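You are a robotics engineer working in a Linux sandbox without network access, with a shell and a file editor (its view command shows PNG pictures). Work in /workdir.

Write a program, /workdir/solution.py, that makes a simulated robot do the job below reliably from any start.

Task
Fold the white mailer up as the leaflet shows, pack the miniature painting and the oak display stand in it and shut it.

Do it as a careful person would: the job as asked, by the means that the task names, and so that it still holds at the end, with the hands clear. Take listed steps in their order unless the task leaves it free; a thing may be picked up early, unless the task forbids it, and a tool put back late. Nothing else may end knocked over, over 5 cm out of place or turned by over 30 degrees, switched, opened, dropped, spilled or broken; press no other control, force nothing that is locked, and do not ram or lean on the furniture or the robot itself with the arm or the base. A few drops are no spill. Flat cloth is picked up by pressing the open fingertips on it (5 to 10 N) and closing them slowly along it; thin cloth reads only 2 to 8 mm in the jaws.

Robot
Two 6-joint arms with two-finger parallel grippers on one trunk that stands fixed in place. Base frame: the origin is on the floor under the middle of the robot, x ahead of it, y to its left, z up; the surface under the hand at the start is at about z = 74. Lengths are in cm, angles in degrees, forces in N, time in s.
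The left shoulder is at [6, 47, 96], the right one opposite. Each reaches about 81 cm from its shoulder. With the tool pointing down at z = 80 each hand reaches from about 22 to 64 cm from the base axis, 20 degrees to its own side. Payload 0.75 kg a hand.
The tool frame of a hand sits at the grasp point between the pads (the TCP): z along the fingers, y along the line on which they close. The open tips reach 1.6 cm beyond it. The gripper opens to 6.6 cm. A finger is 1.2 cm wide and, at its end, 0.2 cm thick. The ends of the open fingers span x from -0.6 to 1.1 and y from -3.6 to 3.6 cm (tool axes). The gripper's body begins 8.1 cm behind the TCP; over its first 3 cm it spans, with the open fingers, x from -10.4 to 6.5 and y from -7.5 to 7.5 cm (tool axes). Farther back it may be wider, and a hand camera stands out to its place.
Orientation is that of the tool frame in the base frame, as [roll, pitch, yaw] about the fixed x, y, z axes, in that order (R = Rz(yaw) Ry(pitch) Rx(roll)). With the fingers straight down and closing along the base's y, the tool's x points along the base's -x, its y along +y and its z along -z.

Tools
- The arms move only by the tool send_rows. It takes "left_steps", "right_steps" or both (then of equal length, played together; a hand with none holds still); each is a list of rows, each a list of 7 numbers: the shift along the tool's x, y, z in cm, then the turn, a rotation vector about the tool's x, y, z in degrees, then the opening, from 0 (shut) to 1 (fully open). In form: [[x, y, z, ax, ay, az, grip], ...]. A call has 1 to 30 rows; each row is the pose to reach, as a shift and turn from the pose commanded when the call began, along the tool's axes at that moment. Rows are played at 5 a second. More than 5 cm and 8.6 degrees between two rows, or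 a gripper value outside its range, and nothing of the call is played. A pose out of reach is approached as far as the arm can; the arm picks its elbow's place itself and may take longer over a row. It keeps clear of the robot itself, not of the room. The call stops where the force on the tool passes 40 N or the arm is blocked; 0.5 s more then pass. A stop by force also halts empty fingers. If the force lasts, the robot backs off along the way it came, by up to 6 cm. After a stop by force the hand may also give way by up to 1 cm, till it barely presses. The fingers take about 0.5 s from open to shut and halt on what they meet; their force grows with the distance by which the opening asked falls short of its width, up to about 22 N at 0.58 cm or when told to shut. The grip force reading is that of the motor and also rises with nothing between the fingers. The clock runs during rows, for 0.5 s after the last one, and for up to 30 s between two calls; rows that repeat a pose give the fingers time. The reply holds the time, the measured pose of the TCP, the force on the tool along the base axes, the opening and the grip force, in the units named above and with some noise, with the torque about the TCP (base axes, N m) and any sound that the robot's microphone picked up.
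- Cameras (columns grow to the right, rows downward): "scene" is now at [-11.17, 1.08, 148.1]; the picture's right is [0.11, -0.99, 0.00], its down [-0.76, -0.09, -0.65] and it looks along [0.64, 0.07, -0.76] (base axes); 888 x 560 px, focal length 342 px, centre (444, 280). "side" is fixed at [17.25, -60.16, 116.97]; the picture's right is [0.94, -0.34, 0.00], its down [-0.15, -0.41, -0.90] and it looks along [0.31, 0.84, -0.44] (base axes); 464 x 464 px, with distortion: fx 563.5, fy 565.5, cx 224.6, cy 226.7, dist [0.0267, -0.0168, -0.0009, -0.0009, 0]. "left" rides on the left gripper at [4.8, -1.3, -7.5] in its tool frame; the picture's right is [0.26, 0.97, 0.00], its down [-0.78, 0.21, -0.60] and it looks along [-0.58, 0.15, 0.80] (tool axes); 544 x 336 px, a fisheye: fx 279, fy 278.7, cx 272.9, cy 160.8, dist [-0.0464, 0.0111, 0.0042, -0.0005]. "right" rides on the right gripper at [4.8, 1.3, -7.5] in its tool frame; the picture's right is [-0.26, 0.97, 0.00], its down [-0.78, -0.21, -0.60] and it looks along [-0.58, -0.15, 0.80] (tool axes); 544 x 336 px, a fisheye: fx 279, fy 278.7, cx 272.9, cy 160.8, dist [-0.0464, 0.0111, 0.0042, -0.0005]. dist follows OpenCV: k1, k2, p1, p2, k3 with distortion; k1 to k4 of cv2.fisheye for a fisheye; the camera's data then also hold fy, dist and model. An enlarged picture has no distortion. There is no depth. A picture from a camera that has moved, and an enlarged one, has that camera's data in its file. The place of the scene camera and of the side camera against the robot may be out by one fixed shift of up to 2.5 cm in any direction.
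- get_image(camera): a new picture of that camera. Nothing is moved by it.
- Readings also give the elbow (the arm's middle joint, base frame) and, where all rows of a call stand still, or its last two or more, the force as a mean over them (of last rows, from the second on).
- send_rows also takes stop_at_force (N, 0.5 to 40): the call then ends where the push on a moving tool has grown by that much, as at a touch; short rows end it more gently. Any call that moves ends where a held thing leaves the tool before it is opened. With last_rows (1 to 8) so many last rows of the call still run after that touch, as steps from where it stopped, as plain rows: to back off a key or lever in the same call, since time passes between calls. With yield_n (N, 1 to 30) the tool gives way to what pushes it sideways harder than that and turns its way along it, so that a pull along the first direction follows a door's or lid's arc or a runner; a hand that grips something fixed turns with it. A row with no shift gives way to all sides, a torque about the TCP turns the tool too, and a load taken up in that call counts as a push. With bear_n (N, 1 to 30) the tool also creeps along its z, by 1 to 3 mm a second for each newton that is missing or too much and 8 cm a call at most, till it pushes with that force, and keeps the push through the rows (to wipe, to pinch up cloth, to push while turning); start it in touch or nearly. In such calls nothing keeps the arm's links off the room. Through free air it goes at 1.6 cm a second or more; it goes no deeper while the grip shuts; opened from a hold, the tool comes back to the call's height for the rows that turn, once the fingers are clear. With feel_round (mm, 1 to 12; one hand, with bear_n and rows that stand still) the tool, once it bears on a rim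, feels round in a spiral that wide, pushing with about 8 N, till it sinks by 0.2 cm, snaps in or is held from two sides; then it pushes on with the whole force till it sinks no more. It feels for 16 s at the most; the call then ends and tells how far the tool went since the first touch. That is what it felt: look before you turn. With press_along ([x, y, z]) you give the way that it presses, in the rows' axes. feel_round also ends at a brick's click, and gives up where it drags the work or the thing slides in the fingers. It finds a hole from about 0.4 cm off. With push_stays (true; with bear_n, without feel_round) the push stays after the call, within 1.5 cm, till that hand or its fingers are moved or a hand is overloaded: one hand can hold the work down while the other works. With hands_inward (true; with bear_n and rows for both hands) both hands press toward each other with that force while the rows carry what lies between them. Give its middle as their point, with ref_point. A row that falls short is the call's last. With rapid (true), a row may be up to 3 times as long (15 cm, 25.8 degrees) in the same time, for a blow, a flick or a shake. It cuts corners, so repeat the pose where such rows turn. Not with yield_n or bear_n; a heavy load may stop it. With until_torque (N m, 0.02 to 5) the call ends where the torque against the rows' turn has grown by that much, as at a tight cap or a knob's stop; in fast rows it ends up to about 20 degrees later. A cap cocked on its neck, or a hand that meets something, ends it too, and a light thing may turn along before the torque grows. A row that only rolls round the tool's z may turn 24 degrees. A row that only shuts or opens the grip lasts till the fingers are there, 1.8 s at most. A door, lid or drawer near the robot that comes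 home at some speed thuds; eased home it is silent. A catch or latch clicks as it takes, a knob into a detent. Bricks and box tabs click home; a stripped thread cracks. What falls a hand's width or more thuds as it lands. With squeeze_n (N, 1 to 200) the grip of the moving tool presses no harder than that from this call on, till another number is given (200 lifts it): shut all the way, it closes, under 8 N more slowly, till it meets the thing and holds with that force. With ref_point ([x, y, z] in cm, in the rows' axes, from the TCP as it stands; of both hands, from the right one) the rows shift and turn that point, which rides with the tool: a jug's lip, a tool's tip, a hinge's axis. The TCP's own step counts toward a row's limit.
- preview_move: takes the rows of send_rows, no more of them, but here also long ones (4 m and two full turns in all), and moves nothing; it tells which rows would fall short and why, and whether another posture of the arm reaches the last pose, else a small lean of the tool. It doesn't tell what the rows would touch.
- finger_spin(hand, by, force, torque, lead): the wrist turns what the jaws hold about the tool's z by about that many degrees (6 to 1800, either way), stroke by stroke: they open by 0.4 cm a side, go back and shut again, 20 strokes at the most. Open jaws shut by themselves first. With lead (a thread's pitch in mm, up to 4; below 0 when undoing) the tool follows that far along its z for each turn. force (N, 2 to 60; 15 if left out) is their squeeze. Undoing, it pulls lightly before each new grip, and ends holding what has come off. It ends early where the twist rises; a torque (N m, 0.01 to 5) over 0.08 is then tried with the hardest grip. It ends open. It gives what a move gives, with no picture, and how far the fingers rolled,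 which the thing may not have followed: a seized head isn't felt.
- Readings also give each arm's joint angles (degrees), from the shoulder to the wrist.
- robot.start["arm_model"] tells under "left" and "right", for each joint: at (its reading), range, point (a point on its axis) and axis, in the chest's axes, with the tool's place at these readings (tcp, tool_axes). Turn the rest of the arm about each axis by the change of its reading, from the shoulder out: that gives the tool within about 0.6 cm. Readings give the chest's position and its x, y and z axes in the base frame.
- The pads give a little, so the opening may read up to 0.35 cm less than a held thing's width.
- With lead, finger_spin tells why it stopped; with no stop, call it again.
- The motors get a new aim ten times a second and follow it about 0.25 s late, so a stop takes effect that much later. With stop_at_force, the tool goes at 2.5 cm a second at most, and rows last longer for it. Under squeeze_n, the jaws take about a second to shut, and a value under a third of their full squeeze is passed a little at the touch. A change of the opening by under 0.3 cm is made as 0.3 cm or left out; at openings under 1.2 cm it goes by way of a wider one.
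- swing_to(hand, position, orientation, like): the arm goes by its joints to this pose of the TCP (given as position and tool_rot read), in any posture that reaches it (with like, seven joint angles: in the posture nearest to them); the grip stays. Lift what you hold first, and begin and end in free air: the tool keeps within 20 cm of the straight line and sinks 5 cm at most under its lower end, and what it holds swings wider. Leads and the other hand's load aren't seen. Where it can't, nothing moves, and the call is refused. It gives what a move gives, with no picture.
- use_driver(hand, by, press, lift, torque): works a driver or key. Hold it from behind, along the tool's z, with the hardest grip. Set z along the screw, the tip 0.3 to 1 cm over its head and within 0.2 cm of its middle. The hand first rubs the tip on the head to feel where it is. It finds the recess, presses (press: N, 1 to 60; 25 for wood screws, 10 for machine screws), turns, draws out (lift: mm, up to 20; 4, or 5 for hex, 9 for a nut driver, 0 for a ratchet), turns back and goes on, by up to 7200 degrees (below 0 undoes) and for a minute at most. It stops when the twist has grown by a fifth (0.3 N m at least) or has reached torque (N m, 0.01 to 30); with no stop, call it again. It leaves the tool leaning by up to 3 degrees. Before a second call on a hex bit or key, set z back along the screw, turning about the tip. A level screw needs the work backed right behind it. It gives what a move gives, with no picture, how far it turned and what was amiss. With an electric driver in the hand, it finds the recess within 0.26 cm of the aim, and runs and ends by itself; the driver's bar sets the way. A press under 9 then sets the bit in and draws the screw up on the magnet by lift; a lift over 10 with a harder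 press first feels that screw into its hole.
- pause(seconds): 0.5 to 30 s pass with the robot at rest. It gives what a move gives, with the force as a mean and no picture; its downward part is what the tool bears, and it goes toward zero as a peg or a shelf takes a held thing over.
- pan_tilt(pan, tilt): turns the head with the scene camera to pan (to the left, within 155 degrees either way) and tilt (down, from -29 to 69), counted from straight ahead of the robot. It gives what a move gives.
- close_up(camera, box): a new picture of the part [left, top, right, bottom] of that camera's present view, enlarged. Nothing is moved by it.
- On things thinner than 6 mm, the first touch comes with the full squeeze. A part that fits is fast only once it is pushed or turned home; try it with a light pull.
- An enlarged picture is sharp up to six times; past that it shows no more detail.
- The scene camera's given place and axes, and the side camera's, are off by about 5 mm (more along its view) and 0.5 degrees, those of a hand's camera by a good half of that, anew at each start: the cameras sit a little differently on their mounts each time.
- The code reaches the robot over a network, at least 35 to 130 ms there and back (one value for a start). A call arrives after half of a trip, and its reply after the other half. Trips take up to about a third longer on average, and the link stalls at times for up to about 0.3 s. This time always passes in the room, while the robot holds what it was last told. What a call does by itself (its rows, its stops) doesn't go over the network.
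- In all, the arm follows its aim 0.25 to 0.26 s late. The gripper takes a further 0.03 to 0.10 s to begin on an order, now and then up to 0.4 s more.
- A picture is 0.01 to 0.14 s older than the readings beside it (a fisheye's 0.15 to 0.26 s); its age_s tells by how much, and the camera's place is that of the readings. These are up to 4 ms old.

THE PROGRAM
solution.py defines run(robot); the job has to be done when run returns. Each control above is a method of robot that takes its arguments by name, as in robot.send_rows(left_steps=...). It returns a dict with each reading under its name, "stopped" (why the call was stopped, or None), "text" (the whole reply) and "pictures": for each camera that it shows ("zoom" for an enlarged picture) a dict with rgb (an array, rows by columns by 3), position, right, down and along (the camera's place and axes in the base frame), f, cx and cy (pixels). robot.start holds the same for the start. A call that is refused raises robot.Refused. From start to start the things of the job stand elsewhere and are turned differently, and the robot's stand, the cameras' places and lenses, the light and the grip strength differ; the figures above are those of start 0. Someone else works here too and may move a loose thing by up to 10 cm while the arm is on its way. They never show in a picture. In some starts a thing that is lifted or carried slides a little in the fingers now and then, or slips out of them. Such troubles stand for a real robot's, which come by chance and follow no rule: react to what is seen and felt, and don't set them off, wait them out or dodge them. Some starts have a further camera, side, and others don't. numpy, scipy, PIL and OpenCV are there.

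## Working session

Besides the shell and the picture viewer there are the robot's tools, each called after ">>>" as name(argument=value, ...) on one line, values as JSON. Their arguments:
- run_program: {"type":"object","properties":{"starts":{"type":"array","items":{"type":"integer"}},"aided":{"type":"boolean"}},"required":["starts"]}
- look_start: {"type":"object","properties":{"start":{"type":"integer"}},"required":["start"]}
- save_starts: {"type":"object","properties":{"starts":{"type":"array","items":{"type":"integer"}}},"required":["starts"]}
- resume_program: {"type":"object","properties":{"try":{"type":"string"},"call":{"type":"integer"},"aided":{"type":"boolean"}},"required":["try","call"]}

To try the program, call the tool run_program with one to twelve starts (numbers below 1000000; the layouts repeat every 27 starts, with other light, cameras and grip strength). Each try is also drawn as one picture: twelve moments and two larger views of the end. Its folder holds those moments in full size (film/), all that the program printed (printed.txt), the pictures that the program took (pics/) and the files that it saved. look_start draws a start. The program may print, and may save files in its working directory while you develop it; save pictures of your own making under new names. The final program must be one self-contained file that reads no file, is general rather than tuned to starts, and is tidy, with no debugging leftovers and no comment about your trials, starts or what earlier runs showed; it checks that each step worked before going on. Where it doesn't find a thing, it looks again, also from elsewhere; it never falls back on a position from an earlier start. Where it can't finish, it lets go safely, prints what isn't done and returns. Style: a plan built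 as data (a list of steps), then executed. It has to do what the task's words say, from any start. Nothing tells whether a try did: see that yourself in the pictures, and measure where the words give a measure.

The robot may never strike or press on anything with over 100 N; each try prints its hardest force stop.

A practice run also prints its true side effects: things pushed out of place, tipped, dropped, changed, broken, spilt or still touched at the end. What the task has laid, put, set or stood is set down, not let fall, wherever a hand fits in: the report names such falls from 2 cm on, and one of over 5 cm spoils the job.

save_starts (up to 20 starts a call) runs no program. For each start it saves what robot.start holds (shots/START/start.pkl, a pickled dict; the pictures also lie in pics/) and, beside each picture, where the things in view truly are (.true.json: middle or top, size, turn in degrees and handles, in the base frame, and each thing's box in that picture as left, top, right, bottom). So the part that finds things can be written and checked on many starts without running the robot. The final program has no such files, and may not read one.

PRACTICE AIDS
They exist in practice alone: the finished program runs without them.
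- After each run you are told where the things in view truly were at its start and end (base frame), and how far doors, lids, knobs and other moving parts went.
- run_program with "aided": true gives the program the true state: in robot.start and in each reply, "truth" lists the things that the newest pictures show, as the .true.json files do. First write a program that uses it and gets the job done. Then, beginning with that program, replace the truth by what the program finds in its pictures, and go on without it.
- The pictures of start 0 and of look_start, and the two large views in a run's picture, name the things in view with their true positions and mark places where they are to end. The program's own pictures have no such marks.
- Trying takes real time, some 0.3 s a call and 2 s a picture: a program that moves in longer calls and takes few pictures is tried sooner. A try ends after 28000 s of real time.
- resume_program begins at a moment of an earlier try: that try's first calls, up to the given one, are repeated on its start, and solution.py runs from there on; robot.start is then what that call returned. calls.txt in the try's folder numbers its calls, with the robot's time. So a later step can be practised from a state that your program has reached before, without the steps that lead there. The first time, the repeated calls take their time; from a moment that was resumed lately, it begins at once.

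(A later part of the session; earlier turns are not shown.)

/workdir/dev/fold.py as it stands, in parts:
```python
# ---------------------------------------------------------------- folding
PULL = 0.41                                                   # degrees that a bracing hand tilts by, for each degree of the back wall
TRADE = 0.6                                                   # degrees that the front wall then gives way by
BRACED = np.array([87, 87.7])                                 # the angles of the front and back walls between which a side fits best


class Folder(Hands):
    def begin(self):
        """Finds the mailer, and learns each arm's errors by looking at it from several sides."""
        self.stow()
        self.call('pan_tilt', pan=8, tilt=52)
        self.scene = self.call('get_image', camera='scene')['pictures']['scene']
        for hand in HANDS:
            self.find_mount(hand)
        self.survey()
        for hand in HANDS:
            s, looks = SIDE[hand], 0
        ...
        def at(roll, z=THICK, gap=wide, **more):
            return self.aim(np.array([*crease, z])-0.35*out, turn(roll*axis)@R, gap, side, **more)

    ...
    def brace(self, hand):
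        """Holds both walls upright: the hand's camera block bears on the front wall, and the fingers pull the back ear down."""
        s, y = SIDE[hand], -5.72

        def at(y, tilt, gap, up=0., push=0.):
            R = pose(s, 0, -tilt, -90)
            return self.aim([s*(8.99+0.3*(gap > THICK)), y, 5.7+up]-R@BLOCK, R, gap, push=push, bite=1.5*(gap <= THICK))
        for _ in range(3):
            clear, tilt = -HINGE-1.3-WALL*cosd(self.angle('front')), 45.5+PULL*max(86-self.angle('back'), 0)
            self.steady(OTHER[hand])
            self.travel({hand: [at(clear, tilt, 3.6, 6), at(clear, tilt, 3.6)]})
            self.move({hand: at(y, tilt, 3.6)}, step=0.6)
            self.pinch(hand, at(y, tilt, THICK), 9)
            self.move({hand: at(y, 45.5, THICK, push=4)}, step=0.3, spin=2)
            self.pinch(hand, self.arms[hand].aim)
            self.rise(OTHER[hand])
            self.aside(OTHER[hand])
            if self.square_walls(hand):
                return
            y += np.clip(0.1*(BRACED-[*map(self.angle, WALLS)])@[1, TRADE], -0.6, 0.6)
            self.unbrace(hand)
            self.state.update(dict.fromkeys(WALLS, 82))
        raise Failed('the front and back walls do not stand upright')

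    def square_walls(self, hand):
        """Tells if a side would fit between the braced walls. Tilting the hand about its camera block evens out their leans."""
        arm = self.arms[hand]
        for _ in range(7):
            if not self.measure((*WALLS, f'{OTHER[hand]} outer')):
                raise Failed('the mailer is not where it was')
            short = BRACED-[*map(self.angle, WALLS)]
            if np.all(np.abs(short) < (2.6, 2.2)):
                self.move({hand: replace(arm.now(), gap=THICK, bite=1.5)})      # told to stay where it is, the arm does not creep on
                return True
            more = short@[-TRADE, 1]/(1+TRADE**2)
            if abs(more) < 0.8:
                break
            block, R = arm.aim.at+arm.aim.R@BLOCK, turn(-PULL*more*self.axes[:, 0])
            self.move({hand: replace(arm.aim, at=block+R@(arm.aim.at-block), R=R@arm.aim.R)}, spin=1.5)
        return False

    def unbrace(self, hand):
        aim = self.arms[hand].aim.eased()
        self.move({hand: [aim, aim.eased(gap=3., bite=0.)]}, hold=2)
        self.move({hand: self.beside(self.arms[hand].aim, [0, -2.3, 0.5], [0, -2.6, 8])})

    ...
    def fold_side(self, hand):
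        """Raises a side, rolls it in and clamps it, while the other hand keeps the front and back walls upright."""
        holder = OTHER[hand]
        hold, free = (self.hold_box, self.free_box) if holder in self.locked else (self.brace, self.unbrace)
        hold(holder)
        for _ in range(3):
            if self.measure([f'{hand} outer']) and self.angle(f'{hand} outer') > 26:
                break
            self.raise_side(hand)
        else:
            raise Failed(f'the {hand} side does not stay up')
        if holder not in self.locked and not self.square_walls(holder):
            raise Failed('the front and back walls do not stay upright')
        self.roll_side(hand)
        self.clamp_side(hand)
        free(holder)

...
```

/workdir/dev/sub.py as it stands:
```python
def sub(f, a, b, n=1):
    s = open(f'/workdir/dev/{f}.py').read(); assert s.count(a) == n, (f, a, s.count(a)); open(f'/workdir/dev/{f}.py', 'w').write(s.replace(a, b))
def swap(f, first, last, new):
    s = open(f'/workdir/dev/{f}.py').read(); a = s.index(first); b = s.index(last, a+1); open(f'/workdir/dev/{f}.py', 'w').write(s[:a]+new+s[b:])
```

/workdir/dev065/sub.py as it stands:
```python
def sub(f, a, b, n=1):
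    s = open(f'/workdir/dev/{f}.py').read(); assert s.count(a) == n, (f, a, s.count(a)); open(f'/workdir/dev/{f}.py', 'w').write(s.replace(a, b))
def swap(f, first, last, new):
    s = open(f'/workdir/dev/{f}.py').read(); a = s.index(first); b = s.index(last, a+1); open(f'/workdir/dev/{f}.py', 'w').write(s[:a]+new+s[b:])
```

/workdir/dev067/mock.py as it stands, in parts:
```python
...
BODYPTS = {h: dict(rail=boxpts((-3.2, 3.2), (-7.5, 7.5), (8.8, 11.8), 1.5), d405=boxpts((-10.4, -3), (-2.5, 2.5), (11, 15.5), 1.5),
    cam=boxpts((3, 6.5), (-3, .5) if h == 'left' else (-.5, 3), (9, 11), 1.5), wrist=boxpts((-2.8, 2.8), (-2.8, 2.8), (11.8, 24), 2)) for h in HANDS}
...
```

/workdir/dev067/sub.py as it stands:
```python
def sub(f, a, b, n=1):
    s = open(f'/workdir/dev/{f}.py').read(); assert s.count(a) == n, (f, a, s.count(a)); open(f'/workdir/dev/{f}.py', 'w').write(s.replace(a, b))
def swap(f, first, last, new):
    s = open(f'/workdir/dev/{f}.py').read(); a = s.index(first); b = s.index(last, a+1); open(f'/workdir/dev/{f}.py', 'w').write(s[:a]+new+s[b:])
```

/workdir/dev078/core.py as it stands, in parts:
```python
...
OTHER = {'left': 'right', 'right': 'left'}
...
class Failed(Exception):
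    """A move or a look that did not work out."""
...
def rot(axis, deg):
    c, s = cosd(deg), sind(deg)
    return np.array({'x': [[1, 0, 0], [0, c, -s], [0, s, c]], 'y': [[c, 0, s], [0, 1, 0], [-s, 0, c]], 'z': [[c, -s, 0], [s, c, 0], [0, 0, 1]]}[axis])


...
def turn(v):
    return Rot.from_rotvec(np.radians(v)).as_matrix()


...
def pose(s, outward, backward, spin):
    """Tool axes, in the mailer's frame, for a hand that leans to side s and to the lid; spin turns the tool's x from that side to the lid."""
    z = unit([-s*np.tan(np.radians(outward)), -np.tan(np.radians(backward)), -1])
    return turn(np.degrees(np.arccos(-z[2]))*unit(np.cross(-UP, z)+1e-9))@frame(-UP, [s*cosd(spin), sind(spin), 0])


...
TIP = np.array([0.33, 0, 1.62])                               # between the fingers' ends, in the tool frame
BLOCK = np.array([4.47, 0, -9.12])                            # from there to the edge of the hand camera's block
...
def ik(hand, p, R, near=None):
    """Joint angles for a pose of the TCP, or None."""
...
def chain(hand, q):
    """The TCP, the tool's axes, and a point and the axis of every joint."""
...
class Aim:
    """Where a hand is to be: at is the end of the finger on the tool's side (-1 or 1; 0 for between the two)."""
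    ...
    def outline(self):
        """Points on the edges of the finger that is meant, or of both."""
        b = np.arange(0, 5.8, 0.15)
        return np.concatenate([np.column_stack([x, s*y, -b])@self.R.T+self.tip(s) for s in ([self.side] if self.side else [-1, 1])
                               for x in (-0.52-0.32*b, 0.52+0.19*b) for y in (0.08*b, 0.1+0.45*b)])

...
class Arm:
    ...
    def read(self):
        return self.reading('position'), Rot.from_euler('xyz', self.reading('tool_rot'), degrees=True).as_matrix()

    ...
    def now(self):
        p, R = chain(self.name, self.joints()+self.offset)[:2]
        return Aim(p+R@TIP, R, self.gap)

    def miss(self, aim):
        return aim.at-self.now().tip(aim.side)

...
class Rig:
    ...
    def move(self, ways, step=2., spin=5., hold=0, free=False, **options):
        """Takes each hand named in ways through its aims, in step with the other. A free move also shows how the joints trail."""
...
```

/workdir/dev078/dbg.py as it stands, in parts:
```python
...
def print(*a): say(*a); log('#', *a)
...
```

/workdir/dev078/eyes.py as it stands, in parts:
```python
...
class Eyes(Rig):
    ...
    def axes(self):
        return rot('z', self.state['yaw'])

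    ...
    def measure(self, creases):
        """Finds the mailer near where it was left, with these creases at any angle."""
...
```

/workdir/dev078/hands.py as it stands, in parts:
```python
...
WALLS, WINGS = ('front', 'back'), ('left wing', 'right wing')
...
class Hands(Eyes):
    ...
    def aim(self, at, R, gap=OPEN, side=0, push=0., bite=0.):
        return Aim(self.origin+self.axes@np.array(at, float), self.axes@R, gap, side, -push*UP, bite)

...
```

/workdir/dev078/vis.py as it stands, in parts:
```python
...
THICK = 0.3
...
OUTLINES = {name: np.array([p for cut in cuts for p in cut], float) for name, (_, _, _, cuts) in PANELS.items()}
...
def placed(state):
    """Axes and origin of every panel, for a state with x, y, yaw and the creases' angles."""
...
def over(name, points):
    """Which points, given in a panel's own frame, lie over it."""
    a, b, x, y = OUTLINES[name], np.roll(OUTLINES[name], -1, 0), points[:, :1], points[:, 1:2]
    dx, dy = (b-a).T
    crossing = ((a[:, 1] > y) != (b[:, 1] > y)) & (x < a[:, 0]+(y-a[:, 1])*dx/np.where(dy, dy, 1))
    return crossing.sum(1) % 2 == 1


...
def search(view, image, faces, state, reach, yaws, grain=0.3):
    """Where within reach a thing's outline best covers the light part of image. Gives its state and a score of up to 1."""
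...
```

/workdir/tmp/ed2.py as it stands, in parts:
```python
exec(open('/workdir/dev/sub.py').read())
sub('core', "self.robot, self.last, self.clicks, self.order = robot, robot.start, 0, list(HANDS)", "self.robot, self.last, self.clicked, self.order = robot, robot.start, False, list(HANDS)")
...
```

```bash
cd /workdir && cat > tmp/sq.py <<'P'
import glob,re
for d in sorted(glob.glob('runs/068_*')+glob.glob('runs/078_*')):
    L=open(d+'/log.txt').read().split('\n')
    try: a=next(i for i,l in enumerate(L) if l.startswith('== 14'))
    except StopIteration: continue
    b=next((i for i,l in enumerate(L) if l.startswith('== 15')),len(L))
    out=[]
    for l in L[a:b]:
        m=re.search(r'scene ok.* f=(\d+)/(\d+) b=(\d+)/(\d+)',l)
        if m: out.append('%s/%s,%s/%s'%m.groups())
        elif 'square_walls:' in l:
            t=re.search(r'tilt(\d+)',l); out.append(('ok' if 'square_walls:8' in l else 'trim')+(f'(t{t[1]})' if t else ''))
        elif 'brace:10' in l and 'unbrace' not in l: out.append('BRACE')
        elif 'raise_side:13' in l: out.append('RAISE')
        elif 'click' in l: out.append('CLICK')
        elif l.startswith('#'): out.append('['+l[2:8]+']')
    print(d[5:].replace('_start',' '), ' '.join(out)[:520])
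P
python3 tmp/sq.py
```

```text
068 152 BRACE 87/87,83/83 trim(t1) 87/86,86/85 87/86,86/85 RAISE 87/88,86/85 CLICK 87/87,89/87
068 181 BRACE 85/85,83/83 trim 85/85,84/83 trim 85/85,85/84 trim 85/85,85/85 trim 85/85,86/85 85/85,86/85 RAISE 85/85,86/86 CLICK 86/87,89/87
068 200 BRACE 87/87,83/82 trim 86/86,86/85 87/86,85/85 RAISE 85/86,87/86 CLICK 87/87,89/87
068 213 BRACE 88/88,79/78 trim 88/88,83/82 trim 87/86,88/87 87/86,88/87 RAISE 87/88,89/88 CLICK 87/88,90/88
068 241 BRACE 88/88,80/78 trim 87/88,85/83 trim 86/86,90/89 86/86,91/89 RAISE 86/86,92/90 83/84,81/84 [Try 1 ] 83/84,81/84 BRACE 91/92,85/83 trim(t1) 92/92,84/83 trim 90/90,90/89 91/90,90/89 [Try 2 ] 83/83,81/80 BRACE 91/92,84/82 trim 90/91,86/85 91/91,86/85 84/84,85/83
068 27 BRACE 86/87,83/82 trim 86/87,84/83 trim(t1) 87/87,84/83 trim 86/87,88/86 87/87,87/86 RAISE 86/87,89/88 CLICK 87/88,91/90
068 274 BRACE 90/90,77/75 trim 88/87,84/82 trim 86/86,89/88 86/86,88/88 RAISE 86/86,89/88 CLICK 87/88,91/89
068 305 BRACE 91/91,78/77 trim 90/90,82/82 trim 88/88,88/87 89/88,87/87 RAISE 88/88,89/88 CLICK 88/88,90/89
068 58 BRACE 91/91,79/78 trim 91/91,83/82 trim 90/90,90/89 90/90,90/89 RAISE 89/90,90/90 CLICK 89/89,91/91
068 59 BRACE 87/88,84/83 trim 87/87,87/86 87/87,88/86 RAISE 87/88,88/87 CLICK 86/88,90/88
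068 8 BRACE 89/88,82/80 trim 88/88,85/84 trim 87/87,89/88 88/87,89/89 RAISE 87/87,90/89 CLICK 88/88,91/90
068 88 BRACE 87/87,81/79 trim 86/87,84/83 trim 86/86,88/87 86/86,88/87 RAISE 86/86,89/89 CLICK 88/88,92/91
078 1015 BRACE 86/86,87/87 ok 85/85,88/88 RAISE 85/86,88/87 85/86,89/87 ok CLICK [Try 1 ] 87/87,89/87
078 1043 BRACE 89/89,79/79 trim 88/88,85/85 trim 87/87,89/89 ok 88/88,89/88 RAISE 87/88,89/88 87/88,89/88 ok CLICK 87/88,89/88
078 1071 BRACE 90/90,74/74 trim 87/86,84/84 trim 86/85,91/92 trim 85/85,92/92 trim 85/84,92/92 trim 84/84,92/92 trim(t1) 83/83,91/92 trim(t3) BRACE 93/92,81/81 trim 93/92,84/85 trim 92/91,88/88 trim 91/91,91/92 BRACE 89/88,82/82 trim 89/87,85/85 trim(t1) 89/87,86/87 ok 88/87,86/87 RAISE 89/89,87/86 89/89,87/86 ok CLICK 88/88,89/87
078 1099 BRACE 88/88,78/77 trim 85/85,86/85 ok 85/85,86/85 RAISE 86/87,86/85 87/87,86/85 ok CLICK 87/87,89/88
078 1127 BRACE 88/88,78/78 trim 87/87,82/82 trim 86/85,87/88 ok 86/86,87/88 RAISE 85/86,88/87 85/86,89/87 ok CLICK 87/87,89/87
078 1155 BRACE 88/89,80/79 trim(t1) 88/89,83/83 trim 88/88,88/87 ok 88/88,88/87 RAISE 87/88,88/87 87/88,89/87 ok CLICK 87/87,89/87
078 1183 BRACE 90/91,77/75 trim(t2) 92/91,77/76 trim 87/87,89/89 ok 87/87,91/90 RAISE 87/88,91/89 87/88,91/89 trim(t1) 85/88,91/89 trim(t2) 84/88,91/89 trim(t4) 83/88,91/89 trim(t6) 80/87,91/89 trim(t8) 79/87,92/89 trim(t11) 76/87,93/88 trim(t16) [Try 1 ] 83/84,80/79 BRACE 80/80,85/84 trim(t1) 79/80,84/84 trim 80/80,85/84 trim(t1) 78/80,86/84 trim(t2) 76/80,87/84 trim(t4) 72/80,87/84 trim(t7) 68/80,87/83 trim(t8) BRACE 91/92,81/80 trim(t2) 93/92,81/80 trim(t4) 96/92,81/80 trim(t3) 93/92,85/84 trim 83/84,86/84 BRACE 91/92,83
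078 1211 BRACE 87/87,82/81 trim 87/87,85/84 trim 86/86,86/85 ok 86/86,87/86 RAISE 88/88,87/86 88/88,87/86 ok CLICK 86/87,90/87
078 1239 BRACE 87/87,79/78 trim 88/87,80/80 trim 86/85,85/86 trim 86/85,89/90 ok 85/84,91/92 RAISE 85/85,91/90 84/85,92/90 trim(t2) 83/85,92/90 trim(t4) 80/85,92/90 trim(t7) 78/85,93/90 trim(t11) [Try 1 ] 83/83,81/80 BRACE [Try 2 ] 76/76,77/76 BRACE 86/86,83/82 trim 87/87,84/82 trim 87/87,85/84 trim 86/87,86/85 ok 86/87,87/85 86/87,87/85 ok CLICK 87/87,89/87
078 1267 BRACE 91/91,79/78 trim 89/89,87/85 ok 89/89,87/85 RAISE 90/90,87/85 89/90,87/85 ok CLICK 89/90,90/88
078 1295 BRACE 89/90,77/76 trim 89/89,78/77 trim 86/86,87/86 ok 85/86,87/86 RAISE 85/86,87/86 85/86,88/86 ok CLICK 87/87,89/87
078 1324 BRACE 88/88,81/81 trim(t1) 89/88,83/82 trim 88/88,86/85 ok 87/88,86/85 RAISE 88/88,86/85 88/88,86/85 ok(t1) CLICK 88/89,89/88
```

```bash
cd /workdir && awk '/== 14/,/== 15/' runs/078_start1239/log.txt | grep -v "withdraw\|touched\|rise:" | cut -c1-190 | head -34; echo; awk '/== 14/,/== 15/' runs/078_start1183/log.txt | grep -v "withdraw\|land\|touched\|rise:\|hold:" | cut -c1-170 | tail -n +92 | head -40
```

```text
== 14 fold and lock the left side t=720
726 hold:4 l -3.56,-2.15,8.98 m-0.0,-0.1,0.0 gap0.0 g17 F-10,-9,2 
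  look#51 left ok 40 0.68 err -0.05,0.29,0.00,-0.04,-0.05,0.53 at 37.57,3.75,-89.15 off 0.1,-0.0,-0.2
728 land:2 l -3.75,-2.13,1.27 m0.1,-0.1,0.0 gap0.0 g17 F-8,-7,4 
730 land:3 l -3.51,-2.08,0.42 m-0.1,-0.1,-0.1 gap0.0 g17 F-1,-2,4 
730 hold:7 l -3.60,-2.10,0.38 m0.0,-0.1,-0.1 gap0.0 g17 F-9,-5,22 
734 brace:10 r 9.35,1.57,3.70 m-0.1,-0.1,0.0 gap3.6 g0 F11,-5,7 
736 brace:11 r 9.24,4.24,3.72 m0.1,0.0,-0.0 gap3.6 g0 F12,-8,7 f=90
738 grip:2 r 8.87,4.26,3.70 m0.1,-0.0,0.0 gap0.27 g4 F11,-5,6 RbE=90
741 brace:13 r 8.66,3.88,3.06 m0.3,0.0,-0.6 gap0.29 g7 F11,-11,10 b=76 RbE=93
742 grip:2 r 8.77,3.87,2.98 m0.2,0.0,-0.5 gap0.23 g21 F6,-10,17 b=77 f=87 RbE=91
750 aside:3 l -27.08,-1.16,19.05 m-0.2,-0.0,-0.1 gap6.6 g0 F6,12,-2 
  look#52 scene ok 214 0.73 err 0.01,0.09,-0.00,0.01,0.00,-0.39 at 37.75,3.97,-87.93 off 0.1,0.2,1.1 f=87/87 b=79/78 lid=-0/-0 Lout=-1/0 Ltop=2/0 Lin=22/22
753 square_walls:14 r 8.95,3.55,2.78 m0.3,-0.2,-0.7 gap0.23 g21 F8,-8,13 box 37.7,3.9,-88 b=80
  look#53 scene ok 206 0.71 err 0.11,0.12,-0.01,0.00,0.00,-0.02 at 37.75,4.03,-87.88 off 0.0,0.1,0.1 f=88/87 b=80/80 lid=0/-0 Lout=1/0 Ltop=1/0 Lin=21/22
756 square_walls:14 r 8.95,3.39,2.43 m0.4,-0.2,-0.8 gap0.23 g21 F7,-9,14 b=86 f=85
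  look#54 scene ok 215 0.71 err 0.02,0.01,-0.01,0.00,0.00,-0.08 at 37.80,4.11,-87.49 off 0.0,0.2,0.5 f=86/85 b=85/86 lid=1/-0 Lout=1/0 Ltop=1/0 Lin=21/22
758 square_walls:14 r 9.05,3.23,2.25 m0.4,-0.2,-0.7 gap0.23 g22 F-7,-0,13 b=89
  look#55 scene ok 212 0.71 err -0.01,0.02,-0.01,0.00,0.00,-0.05 at 37.84,4.14,-87.29 off 0.0,0.1,0.7 f=86/85 b=89/90 lid=1/-0 Lout=1/0 Ltop=1/0 Lin=21/22
761 square_walls:8 r 9.08,3.08,2.08 m0.0,0.1,0.2 gap0.2 g21 F1,-0,0 box 37.9,4.0,-88 b=92
  look#56 scene ok 205 0.69 err -0.20,-0.11,-0.00,0.00,0.01,0.53 at 37.93,4.18,-87.11 off 0.0,0.2,0.9 f=85/84 b=91/92 lid=2/-0 Lout=1/0 Ltop=0/0 Lin=21/22
764 raise_side:11 l -23.92,-1.93,5.97 o10.77 m-0.1,0.1,0.0 gap6.6 g0 F-1,3,4 
766 raise_side:12 l -22.53,-1.84,0.94 o5.74 m-0.1,0.0,-0.0 gap6.6 g0 F-3,-7,6 
770 raise_side:13 l -8.66,-1.66,8.62 o13.42 m0.1,-0.1,-0.1 gap6.6 g0 F-9,-7,5 box 37.9,3.7,-87 Lin=34 Lout=82 Ltop=6 RfE=89
  wait Lin=32 Lout=84
778 raise_side:17 l -21.45,-2.60,9.34 o14.16 m-0.0,-0.0,0.1 gap6.6 g0 F5,9,-8 Lin=24 Ltop=1
780 aside:3 l -26.78,-0.47,19.10 m-0.1,-0.1,-0.1 gap6.6 g0 F-0,0,-8 LbE=86
  look#57 scene ok 214 0.70 err -0.01,-0.01,-0.00,0.01,0.00,0.10 at 38.03,3.86,-86.41 off 0.1,0.2,0.6 f=85/85 b=91/90 lid=-1/-0 Lout=44/84 Ltop=1/1 Lin=23/24
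  look#58 scene ok 215 0.71 err -0.01,0.00,-0.00,0.01,0.00,0.03 at 38.03,3.86,-86.42 off 0.1,0.2,0.6 f=84/85 b=92/90 lid=-1/-0 Lout=44/84 Ltop=2/1 Lin=23/24
784 square_walls:14 r 8.91,2.91,2.37 m-0.1,0.0,0.1 gap0.2 g22 F-9,6,-0 box 37.9,3.8,-87 tilt2
  look#59 scene ok 186 0.61 err -0.10,0.17,-0.01,0.00,0.00,-0.86 at 38.07,3.91,-86.36 off 0.2,0.1,0.6 f=83/85 b=92/90 lid=-0/-0 Lout=44/84 Ltop=0/1 Lin=23/24
786 square_walls:14 r 8.99,3.00,2.78 m-0.1,0.0,0.1 gap0.2 g20 F-8,7,-0 box 38.1,3.8,-87 tilt4
  look#60 scene ok 151 0.50 err -0.14,0.06,-0.00,0.00,0.00,-0.59 at 38.36,3.93,-86.47 off 0.3,0.1,0.5 f=80/85 b=92/90 lid=1/-0 Lout=43/84 Ltop=0/1 Lin=22/24
789 square_walls:14 r 8.99,2.84,3.23 m-0.1,0.1,0.0 gap0.2 g21 F-4,4,-1 box 38.4,3.8,-87 tilt7

954 square_walls:14 r 9.06,3.92,2.68 m0.3,-0.5,-1.0 gap0.17 g28 F10,-10,16 box 40.6,4.9,-81 tilt4
  look#84 scene ok 220 0.75 err 0.04,0.06,-0.00,0.01,0.00,-0.19 at 41.51,5.13,-80.48 off 0.9,0.2,0.5 f=95/92 b=83/81 lid=-4/-1 Lout=29/28 Ltop=1/1 Lin=23/24
956 square_walls:14 r 9.08,3.72,2.73 m0.3,-0.8,-1.5 gap0.17 g28 F13,-10,16 box 40.6,5.0,-81 tilt5
  look#85 scene ok 204 0.70 err 0.03,0.03,0.00,-0.00,-0.00,-0.09 at 41.83,5.17,-80.43 off 1.2,0.2,0.6 f=98/92 b=83/82 lid=-4/-1 Lout=31/28 Ltop=-0/1 Lin=21/24
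959 square_walls:14 r 9.06,3.05,2.38 m0.3,-0.8,-1.7 gap0.17 g28 F12,-12,18 box 40.6,5.0,-81 tilt4 b=87
  look#86 scene ok 240 0.79 err -0.02,-0.00,0.00,-0.01,-0.00,0.01 at 41.63,5.18,-80.44 off 1.0,0.2,0.6 f=96/92 b=89/87 lid=-5/-1 Lout=30/28 Ltop=1/1 Lin=22/24
962 square_walls:14 r 9.09,3.13,2.22 m0.3,-0.8,-1.7 gap0.21 g28 F11,-12,18 box 40.6,5.0,-81 f=84
  look#87 scene ok 261 0.85 err -0.11,-0.05,0.00,-0.00,0.00,0.24 at 41.10,5.11,-80.57 off 0.5,0.1,0.4 f=83/84 b=88/86 lid=-2/-1 Lout=28/28 Ltop=3/1 Lin=24/24
964 square_walls:14 r 9.08,3.49,1.99 m0.4,-0.5,-1.3 gap0.17 g28 F-2,3,19 b=90
  look#88 scene ok 252 0.80 err -0.02,0.06,0.00,0.00,0.00,0.05 at 41.09,5.11,-80.53 off 0.5,0.1,0.5 f=83/84 b=92/90 lid=-2/-1 Lout=27/28 Ltop=2/1 Lin=24/24
967 square_walls:14 r 9.08,3.45,1.95 m0.4,-0.3,-1.0 gap0.17 g27 F-10,11,4 
968 unbrace:2 r 9.09,3.38,1.97 m0.3,-0.2,-1.0 gap2.97 g0 F9,-8,7 b=81 LfE=86 RbE=83
970 unbrace:3 r 9.42,0.66,8.69 m0.0,-0.1,0.3 gap2.97 g0 F2,-1,-8 box 40.1,4.8,-80 f=67
# Try 2 to fold and lock the left side: the front and back walls do not stand upright
  look#89 scene ok 322 0.87 err -0.05,-0.01,-0.00,0.01,0.01,0.07 at 40.64,4.96,-79.49 off 0.5,0.2,0.5 f=67/67 b=82/80 lid=-1/-1 Lout=27/27 Ltop=2/1 Lin=24/24 RfE=85/84 Rb
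  look#90 left ok 45 0.75 err -0.16,0.26,-0.03,-0.10,-0.16,0.52 at 40.75,4.78,-79.90 off 0.6,-0.0,0.1
996 brace:10 r 9.15,0.63,2.77 m0.1,-0.2,-0.0 gap3.6 g0 F11,-10,8 
997 brace:11 r 9.33,4.03,2.86 m-0.0,-0.0,-0.1 gap3.6 g0 F11,-13,7 f=91
999 grip:2 r 8.89,3.85,2.76 m0.1,0.1,-0.0 gap0.8 g0 F10,-9,5 f=90 RbE=86
1002 brace:13 r 8.91,3.91,2.59 m0.1,0.0,-0.1 gap0.28 g8 F11,-14,14 RbE=91
1004 grip:2 r 8.90,3.96,2.58 m0.1,-0.0,-0.1 gap0.17 g27 F8,-11,9 box 40.2,4.8,-79
1012 aside:3 l -26.66,-0.20,19.16 m0.0,0.1,-0.2 gap6.58 g0 F7,12,-1 
  look#91 scene ok 254 0.84 err -0.03,0.00,0.00,0.00,0.00,-0.02 at 40.87,4.96,-78.79 off 0.6,0.2,0.2 f=89/90 b=84/82 lid=-2/-1 Lout=27/27 Ltop=2/1 Lin=24/24
1014 square_walls:14 r 9.13,3.79,2.61 m0.1,-0.3,-0.4 gap0.17 g28 F5,-9,13 box 40.3,4.8,-79 tilt1
  look#92 scene ok 256 0.85 err 0.03,0.01,0.00,0.01,-0.00,-0.02 at 40.97,4.99,-78.82 off 0.7,0.2,0.2 f=90/90 b=84/82 lid=-3/-1 Lout=27/27 Ltop=2/1 Lin=24/24
1017 square_walls:14 r 9.13,3.82,2.66 m0.1,-0.5,-0.7 gap0.17 g28 F8,-13,15 box 40.4,4.9,-79 tilt2
  look#93 scene ok 238 0.81 err 0.02,0.01,-0.00,0.01,-0.00,-0.05 at 41.12,5.06,-78.78 off 0.7,0.2,0.2 f=92/91 b=84/82 lid=-4/-1 Lout=27/27 Ltop=3/1 Lin=24/24
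1020 square_walls:14 r 9.15,3.61,2.57 m0.1,-0.6,-0.9 gap0.21 g28 F6,-8,14 b=83
  look#94 scene ok 234 0.79 err 0.02,0.01,-0.00,0.01,-0.00,-0.03 at 41.19,5.08,-78.76 off 0.8,0.2,0.2 f=92/91 b=86/83 lid=-5/-1 Lout=27/27 Ltop=2/1 Lin=24/24
1022 square_walls:14 r 9.13,3.36,2.36 m0.2,-0.5,-0.9 gap0.21 g28 F8,-10,15 box 40.4,4.9,-79 tilt1 b=86
  look#95 scene ok 252 0.86 err -0.06,-0.04,0.00,0.00,-0.00,0.12 at 41.02,5.04,-78.77 off 0.6,0.1,0.2 f=90/91 b=89/86 lid=-3/-1 Lout=27/27 Ltop=2/1 Lin=24/24
1024 square_walls:14 r 9.12,3.53,2.34 m0.2,-0.6,-1.0 gap0.17 g28 F12,-9,15 box 40.4,4.9,-79
  look#96 scene ok 254 0.87 err 0.00,0.00,-0.00,0.00,0.00,-0.01 at 40.94,5.03,-78.72 off 0.5,0.1,0.3 f=89/90 b=88/85 lid=-3/-1 Lout=27/27 Ltop=3/1 Lin=24/24
1027 square_walls:8 r 9.10,3.66,2.37 m0.0,-0.0,-0.0 gap0.17 g28 F0,-2,1 
  look#97 scene ok 250 0.85 err -0.01,-0.00,-0.00,0.01,0.00,0.00 at 41.00,5.05,-78.48 off 0.5,0.2,0.5 f=89/90 b=88/85 lid=-2/-1 Lout=27/27 Ltop=2/1 Lin=24/24
  look#98 scene ok 252 0.86 err 0.00,0.00,-0.00,0.01,0.01,0.01 at 41.01,5.07,-78.39 off 0.5,0.2,0.6 f=89/90 b=88/85 lid=-2/-1 Lout=27/27 Ltop=2/1 Lin=24/24
1030 square_walls:8 r 9.14,3.56,2.43 m-0.0,-0.0,-0.1 gap0.17 g28 F3,-4,0 box 40.5,4.9,-78
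1034 roll_side:9 l -19.27,-1.30,3.60 o1.26 m-0.0,0.1,-0.0 gap2.97 g0 F-6,-7,8 
1039 roll_side:11 l -6.51,-1.43,6.35 o4.95 m-0.4,0.2,0.1 gap4.17 g0 F-11,-4,6 box 40.7,4.5,-77 tilt1 LbE=90 LfE=90 Lin=48 Lout=90 Ltop=58
1041 roll_side:11 l -6.38,-1.64,4.49 o3.66 m-0.2,0.4,0.4 gap3.64 g1 F-11,-4,6 box 40.6,4.6,-77 Lin=50 Lout=88 Ltop=90
```

```bash
cd /workdir && cat > tmp/sq2.py <<'P'
import glob,re,numpy as np
rows=[]
for d in sorted(glob.glob('runs/068_*')+glob.glob('runs/078_*')):
    L=open(d+'/log.txt').read().split('\n')
    try: a=next(i for i,l in enumerate(L) if l.startswith('== 14'))
    except StopIteration: continue
    seq=[];tip=None;b0=None
    for l in L[:a][::-1]:
        m=re.search(r'scene ok.* f=(\d+)/(\d+) b=(\d+)/(\d+)',l)
        if m: b0=m.groups(); break
    for l in L[a:]:
        m=re.match(r'\d+ (grip:2|square_walls:\d+|brace:1[13]) r ([\d.-]+),([\d.-]+),([\d.-]+) m([\d.-]+),([\d.-]+),([\d.-]+)',l)
        if m: tip=[float(v) for v in m.groups()[2:]]
        m=re.search(r'scene ok.* f=(\d+)/(\d+) b=(\d+)/(\d+)',l)
        if m and tip: seq.append((*tip,*map(int,m.groups())))
        if 'raise_side' in l or 'unbrace' in l or (seq and seq[-1][-1]>=90): break
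    s=np.array(seq); 
    print(d[5:].ljust(14),'before f,b',b0[1],b0[3],'|',' '.join(f'({r[0]:.1f},{r[1]:.2f} m{r[3]:.1f},{r[4]:.1f} f{r[6]:.0f} b{r[8]:.0f})' for r in s[:4]))
    if s[-1,8]-s[0,8]>3: rows.append((s[-1,8]-s[0,8],s[-1,1]-s[0,1],s[-1,0]-s[0,0],s[-1,6]-s[0,6]))
r=np.array(rows); print('dz/db',np.round(r[:,1]/r[:,0],3)); print(r[:,1:].sum(0)/r[:,0].sum())
P
python3 tmp/sq2.py
```

```text
068_start152   before f,b 73 68 | (3.9,2.71 m0.0,-0.2 f87 b83) (3.6,2.47 m-0.1,-0.2 f86 b85) (3.6,2.47 m-0.1,-0.2 f86 b85)
068_start181   before f,b 74 68 | (4.0,3.17 m-0.1,-0.7 f85 b83) (3.5,2.61 m-0.1,-0.3 f85 b83) (3.3,2.55 m-0.1,-0.4 f85 b84) (3.3,2.51 m-0.2,-0.5 f85 b85)
068_start200   before f,b 74 68 | (4.0,2.91 m-0.1,-0.4 f87 b82) (3.3,2.52 m-0.1,-0.3 f86 b85) (3.3,2.52 m-0.1,-0.3 f86 b85)
068_start213   before f,b 74 67 | (3.8,2.96 m0.1,-0.5 f88 b78) (3.6,2.60 m-0.0,-0.6 f88 b82) (3.2,2.30 m0.0,-0.6 f86 b87) (3.2,2.30 m0.0,-0.6 f86 b87)
068_start241   before f,b 73 67 | (4.0,3.10 m-0.1,-0.6 f88 b78) (3.6,2.53 m-0.1,-0.5 f88 b83) (3.3,2.14 m-0.1,-0.3 f86 b89) (3.3,2.14 m-0.1,-0.3 f86 b89)
068_start27    before f,b 74 68 | (3.6,2.37 m0.3,0.1 f87 b82) (3.4,2.28 m-0.2,-0.0 f87 b83) (3.4,2.30 m-0.3,-0.2 f87 b83) (3.2,2.08 m-0.3,-0.2 f87 b86)
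068_start274   before f,b 75 68 | (4.0,3.18 m-0.1,-0.7 f90 b75) (3.4,2.77 m-0.2,-1.0 f87 b82) (3.1,2.44 m-0.1,-0.9 f86 b88) (3.1,2.44 m-0.1,-0.9 f86 b88)
068_start305   before f,b 75 68 | (3.8,2.93 m0.1,-0.4 f91 b77) (3.7,2.62 m-0.1,-0.8 f90 b82) (3.2,2.28 m-0.0,-0.8 f88 b87) (3.2,2.28 m-0.0,-0.8 f88 b87)
068_start58    before f,b 74 66 | (3.9,2.50 m0.1,-0.0 f91 b78) (3.5,2.30 m-0.3,-0.4 f91 b82) (3.2,1.90 m-0.2,-0.4 f90 b89) (3.2,1.90 m-0.2,-0.4 f90 b89)
068_start59    before f,b 74 68 | (3.9,2.70 m0.1,-0.2 f88 b83) (3.5,2.38 m0.1,-0.1 f87 b86) (3.5,2.38 m0.1,-0.1 f87 b86)
068_start8     before f,b 75 66 | (3.8,2.94 m0.1,-0.4 f88 b80) (3.7,2.57 m-0.0,-0.5 f88 b84) (3.4,2.31 m-0.0,-0.4 f87 b88) (3.4,2.31 m-0.0,-0.4 f87 b89)
068_start88    before f,b 74 68 | (3.8,2.82 m0.1,-0.3 f87 b79) (3.4,2.54 m-0.0,-0.4 f87 b83) (3.2,2.26 m0.1,-0.3 f86 b87) (3.2,2.26 m0.1,-0.3 f86 b87)
078_start1015  before f,b 74 68 | (3.7,2.64 m0.2,-0.1 f86 b87) (3.2,2.47 m0.0,0.0 f85 b88)
078_start1043  before f,b 74 67 | (4.1,3.02 m-0.2,-0.5 f89 b79) (3.4,2.37 m-0.0,-0.4 f88 b85) (3.3,2.16 m-0.1,-0.3 f87 b89) (3.1,2.15 m-0.0,0.0 f88 b88)
078_start1071  before f,b 74 67 | (4.3,3.49 m-0.4,-1.0 f90 b74) (3.6,2.72 m-0.3,-1.0 f86 b84) (3.0,2.24 m-0.1,-0.7 f85 b92)
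078_start1099  before f,b 73 68 | (3.9,2.93 m-0.0,-0.4 f88 b77) (3.5,2.43 m-0.0,-0.4 f85 b85) (3.4,2.43 m-0.0,0.0 f85 b85)
078_start1127  before f,b 74 67 | (3.9,3.10 m-0.0,-0.6 f88 b78) (3.5,2.67 m-0.1,-0.7 f87 b82) (3.1,2.35 m-0.1,-0.6 f85 b88) (3.1,2.35 m-0.1,-0.0 f86 b88)
078_start1155  before f,b 76 68 | (3.9,2.78 m0.1,-0.3 f89 b79) (3.4,2.60 m-0.1,-0.5 f89 b83) (3.1,2.30 m-0.1,-0.5 f88 b87) (3.1,2.29 m0.1,0.0 f88 b87)
078_start1183  before f,b 74 67 | (3.9,3.03 m-0.0,-0.5 f91 b75) (4.1,3.02 m-0.6,-1.2 f91 b76) (3.2,2.24 m-0.4,-1.1 f87 b89) (3.3,2.06 m-0.0,0.2 f87 b90)
078_start1211  before f,b 74 69 | (3.8,2.78 m0.2,-0.3 f87 b81) (3.6,2.47 m0.1,-0.3 f87 b84) (3.5,2.41 m0.0,-0.3 f86 b85) (3.5,2.43 m-0.1,-0.0 f86 b86)
078_start1239  before f,b 75 68 | (3.9,2.98 m0.0,-0.5 f87 b78) (3.5,2.78 m-0.2,-0.7 f87 b80) (3.4,2.43 m-0.2,-0.8 f85 b86) (3.2,2.25 m-0.2,-0.7 f85 b90)
078_start1267  before f,b 74 68 | (4.0,2.82 m-0.1,-0.3 f91 b78) (3.5,2.27 m0.0,-0.3 f89 b85) (3.4,2.28 m-0.1,-0.0 f89 b85)
078_start1295  before f,b 74 67 | (4.0,3.01 m-0.1,-0.5 f90 b76) (3.7,2.94 m-0.4,-1.0 f89 b77) (3.3,2.37 m-0.3,-1.0 f86 b86) (3.3,2.42 m-0.1,-0.0 f86 b86)
078_start1324  before f,b 74 70 | (3.8,2.80 m0.1,-0.3 f88 b81) (3.9,2.70 m-0.1,-0.6 f88 b82) (3.5,2.48 m-0.1,-0.6 f88 b85) (3.6,2.60 m-0.2,-0.1 f88 b85)
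dz/db [-0.073 -0.087 -0.073 -0.057 -0.065 -0.055 -0.07  -0.07  -0.097 -0.069
 -0.062 -0.075 -0.061 -0.065 -0.07  -0.061 -0.077 -0.059 -0.05 ]
[-0.06812155 -0.06767956 -0.21546961]
```

```bash
cd /workdir && python3 - <<'P'
exec(open('dev/sub.py').read())
swap('fold', "PULL = 0.41 ", "\n\nclass Folder", '''PULL = 0.41                                                   # degrees that a bracing hand tilts by, for each degree of the back wall
SINK = 0.056                                                  # cm that its fingertips then sink by, at the least
TRADE = 0.25                                                  # degrees that the front wall then gives way by
BRACED = np.array([87, 87.9])                                 # the angles of the front and back walls between which a side fits best
''')
swap('fold', "    def square_walls(self, hand):", "    def unbrace(", '''    def square_walls(self, hand, room):
        """Tells if the braced walls stand so that a side fits between them. A back wall that leans out is pulled further up."""
        for _ in range(6):
            self.move({hand: replace(self.arms[hand].now(), gap=THICK, bite=1.5)})      # told to stay where it is, the arm does not creep on
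            if not self.measure((*WALLS, f'{OTHER[hand]} outer')):
                raise Failed('the mailer is not where it was')
            short = BRACED-[*map(self.angle, WALLS)]
            if np.all(np.abs(short) < room):
                return True
            if short@[-TRADE, 1] < 0.8:
                break
            self.pull_ear(hand, short@[-TRADE, 1])
        return False

    def pull_ear(self, hand, degrees):
        """The bracing hand tilts about its camera block and draws back, bit by bit, till its fingertips have sunk enough."""
        arm, R = self.arms[hand], turn(-1.5*PULL*self.axes[:, 0])
        low = arm.now().at[2]-SINK*degrees
        while arm.now().at[2] > low+0.03 and np.linalg.norm(arm.miss(arm.aim)) < 1.6:
            block = arm.aim.at+arm.aim.R@BLOCK
            self.move({hand: replace(arm.aim, at=block+R@(arm.aim.at-block)-0.06*self.axes[:, 1], R=R@arm.aim.R)})

''')
sub('fold', "if self.square_walls(hand):", "if self.square_walls(hand, (2.6, 2)):")
sub('fold', "not self.square_walls(holder):", "not self.square_walls(holder, (3.2, 2.9)):")
P
cat > tmp/steady.py <<'P'
import sys; sys.argv=['x','4','99','0']
exec(open('/workdir/dev/mock.py').read().split("LIM = {")[0])
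st = dict(x=37.5,y=4,yaw=-90,front=88,back=80); st.update({'left outer':43,'left top':1,'left inner':24, 'left front ear':85,'left back ear':85})
B=rot('z',-90); O=np.array([37.5,4,74.])
def body(h,at,R):
    R=B@R; p=O+B@at-R@TIP
    q=ik(h,p,R); j=chain(h,q)[2]; line=np.concatenate([np.linspace(j[1],j[2],8),np.linspace(j[2],j[3],10)])
    arm=(line[:,None]+3.5*np.array([[1,0,0],[-1,0,0],[0,1,0],[0,-1,0],[0,0,1],[0,0,-1]])).reshape(-1,3)[18:]
    return np.concatenate([v@R.T+p for v in BODYPTS[h].values()]+[arm])
def panel(n):
    R,p=placed(st)[n]; lo,hi=OUTLINES[n].min(0),OUTLINES[n].max(0)
    g=np.stack(np.meshgrid(np.arange(lo[0],hi[0]+.1,.2),np.arange(lo[1],hi[1]+.1,.2),[0]),-1).reshape(-1,3); return g[over(n,g)]@R.T+p
side=np.concatenate([panel(n) for n in ('left outer','left inner')]); ears=np.concatenate([panel(n) for n in ('left front ear','left back ear','front')]); lid=np.concatenate([panel(n) for n in ('lid','left wing')])
R=pose(1,0,-50,-90); right=np.concatenate([body('right',np.array([9.2,y,5.7+up])-R@BLOCK,R) for y in (-8.5,-5.7) for up in (0,3,6)])
for lean,x,y,back in ((17,3.6,-2.2,-3),(12,4.3,-2.2,-3),(8,5,-2.2,-3),(5,5.3,-2.2,-3),(8,4.6,-1,0),(5,4.6,0,3),(3,5,0,3)):
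    R=pose(-1,lean,back,180); at=np.array([-x,y,.3]); P=body('left',at,R)
    F=Aim(O+B@at,B@R,0).outline()
    print(lean,x,y,back,'side %.1f'%cKDTree(P).query(side)[0].min(),'hands %.1f'%cKDTree(P).query(right)[0].min(),'ears %.1f'%cKDTree(F).query(ears)[0].min(),'lid %.1f'%cKDTree(P).query(lid)[0].min())
P
python3 tmp/steady.py
```

```text
17 3.6 -2.2 -3 side 0.3 hands 2.1 ears 0.7 lid 2.1
12 4.3 -2.2 -3 side 0.6 hands 1.8 ears 0.7 lid 2.2
8 5 -2.2 -3 side 0.9 hands 1.9 ears 0.7 lid 2.3
5 5.3 -2.2 -3 side 0.7 hands 1.7 ears 0.7 lid 2.4
8 4.6 -1 0 side 0.6 hands 1.5 ears 1.5 lid 0.6
5 4.6 0 3 side 0.2 hands 1.2 ears 1.9 lid 0.4
3 5 0 3 side 0.6 hands 1.2 ears 1.7 lid 0.4
```

```bash
cd /workdir && diff dev078/fold.py dev/fold.py; ls dev dev078; cat tmp/sq.py
```

```text
5,6c5,7
< TRADE = 0.6                                                   # degrees that the front wall then gives way by
< BRACED = np.array([87, 87.7])                                 # the angles of the front and back walls between which a side fits best
---
> SINK = 0.056                                                  # cm that its fingertips then sink by, at the least
> TRADE = 0.25                                                  # degrees that the front wall then gives way by
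> BRACED = np.array([87, 87.9])                                 # the angles of the front and back walls between which a side fits best
196c197
<             if self.square_walls(hand):
---
>             if self.square_walls(hand, (2.6, 2)):
203,206c204,207
<     def square_walls(self, hand):
<         """Tells if a side would fit between the braced walls. Tilting the hand about its camera block evens out their leans."""
<         arm = self.arms[hand]
<         for _ in range(7):
---
>     def square_walls(self, hand, room):
>         """Tells if the braced walls stand so that a side fits between them. A back wall that leans out is pulled further up."""
>         for _ in range(6):
>             self.move({hand: replace(self.arms[hand].now(), gap=THICK, bite=1.5)})      # told to stay where it is, the arm does not creep on
210,211c211
<             if np.all(np.abs(short) < (2.6, 2.2)):
<                 self.move({hand: replace(arm.now(), gap=THICK, bite=1.5)})      # told to stay where it is, the arm does not creep on
---
>             if np.all(np.abs(short) < room):
213,214c213
<             more = short@[-TRADE, 1]/(1+TRADE**2)
<             if abs(more) < 0.8:
---
>             if short@[-TRADE, 1] < 0.8:
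216,217c215
<             block, R = arm.aim.at+arm.aim.R@BLOCK, turn(-PULL*more*self.axes[:, 0])
<             self.move({hand: replace(arm.aim, at=block+R@(arm.aim.at-block), R=R@arm.aim.R)}, spin=1.5)
---
>             self.pull_ear(hand, short@[-TRADE, 1])
219a218,225
>     def pull_ear(self, hand, degrees):
>         """The bracing hand tilts about its camera block and draws back, bit by bit, till its fingertips have sunk enough."""
>         arm, R = self.arms[hand], turn(-1.5*PULL*self.axes[:, 0])
>         low = arm.now().at[2]-SINK*degrees
>         while arm.now().at[2] > low+0.03 and np.linalg.norm(arm.miss(arm.aim)) < 1.6:
>             block = arm.aim.at+arm.aim.R@BLOCK
>             self.move({hand: replace(arm.aim, at=block+R@(arm.aim.at-block)-0.06*self.axes[:, 1], R=R@arm.aim.R)})
> 
306c312
<         if holder not in self.locked and not self.square_walls(holder):
---
>         if holder not in self.locked and not self.square_walls(holder, (3.2, 2.9)):
dev:
core.py
core_ctx10.py
core_old.py
dbg.py
dbg_ctx10.py
e1.py
e10.py
e11.py
e12.py
e13.py
e2.py
e3.py
e4.py
e5.py
e6.py
e7.py
e8.py
e9.py
eyes.py
fold.py
hands.py
job.py
job_ctx10.py
job_ctx7.py
job_ctx8.py
lib0.py
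mk.sh
mock.py
mock_ctx10.py
opt.py
plan.py
q.py
run.py
sheet.py
sub.py
tools.py
vis.py
vis_ctx10.py

dev078:
core.py
dbg.py
eyes.py
fold.py
hands.py
plan.py
vis.py
import glob,re
for d in sorted(glob.glob('runs/068_*')+glob.glob('runs/078_*')):
    L=open(d+'/log.txt').read().split('\n')
    try: a=next(i for i,l in enumerate(L) if l.startswith('== 14'))
    except StopIteration: continue
    b=next((i for i,l in enumerate(L) if l.startswith('== 15')),len(L))
    out=[]
    for l in L[a:b]:
        m=re.search(r'scene ok.* f=(\d+)/(\d+) b=(\d+)/(\d+)',l)
        if m: out.append('%s/%s,%s/%s'%m.groups())
        elif 'square_walls:' in l:
            t=re.search(r'tilt(\d+)',l); out.append(('ok' if 'square_walls:8' in l else 'trim')+(f'(t{t[1]})' if t else ''))
        elif 'brace:10' in l and 'unbrace' not in l: out.append('BRACE')
        elif 'raise_side:13' in l: out.append('RAISE')
        elif 'click' in l: out.append('CLICK')
        elif l.startswith('#'): out.append('['+l[2:8]+']')
    print(d[5:].replace('_start',' '), ' '.join(out)[:520])
```

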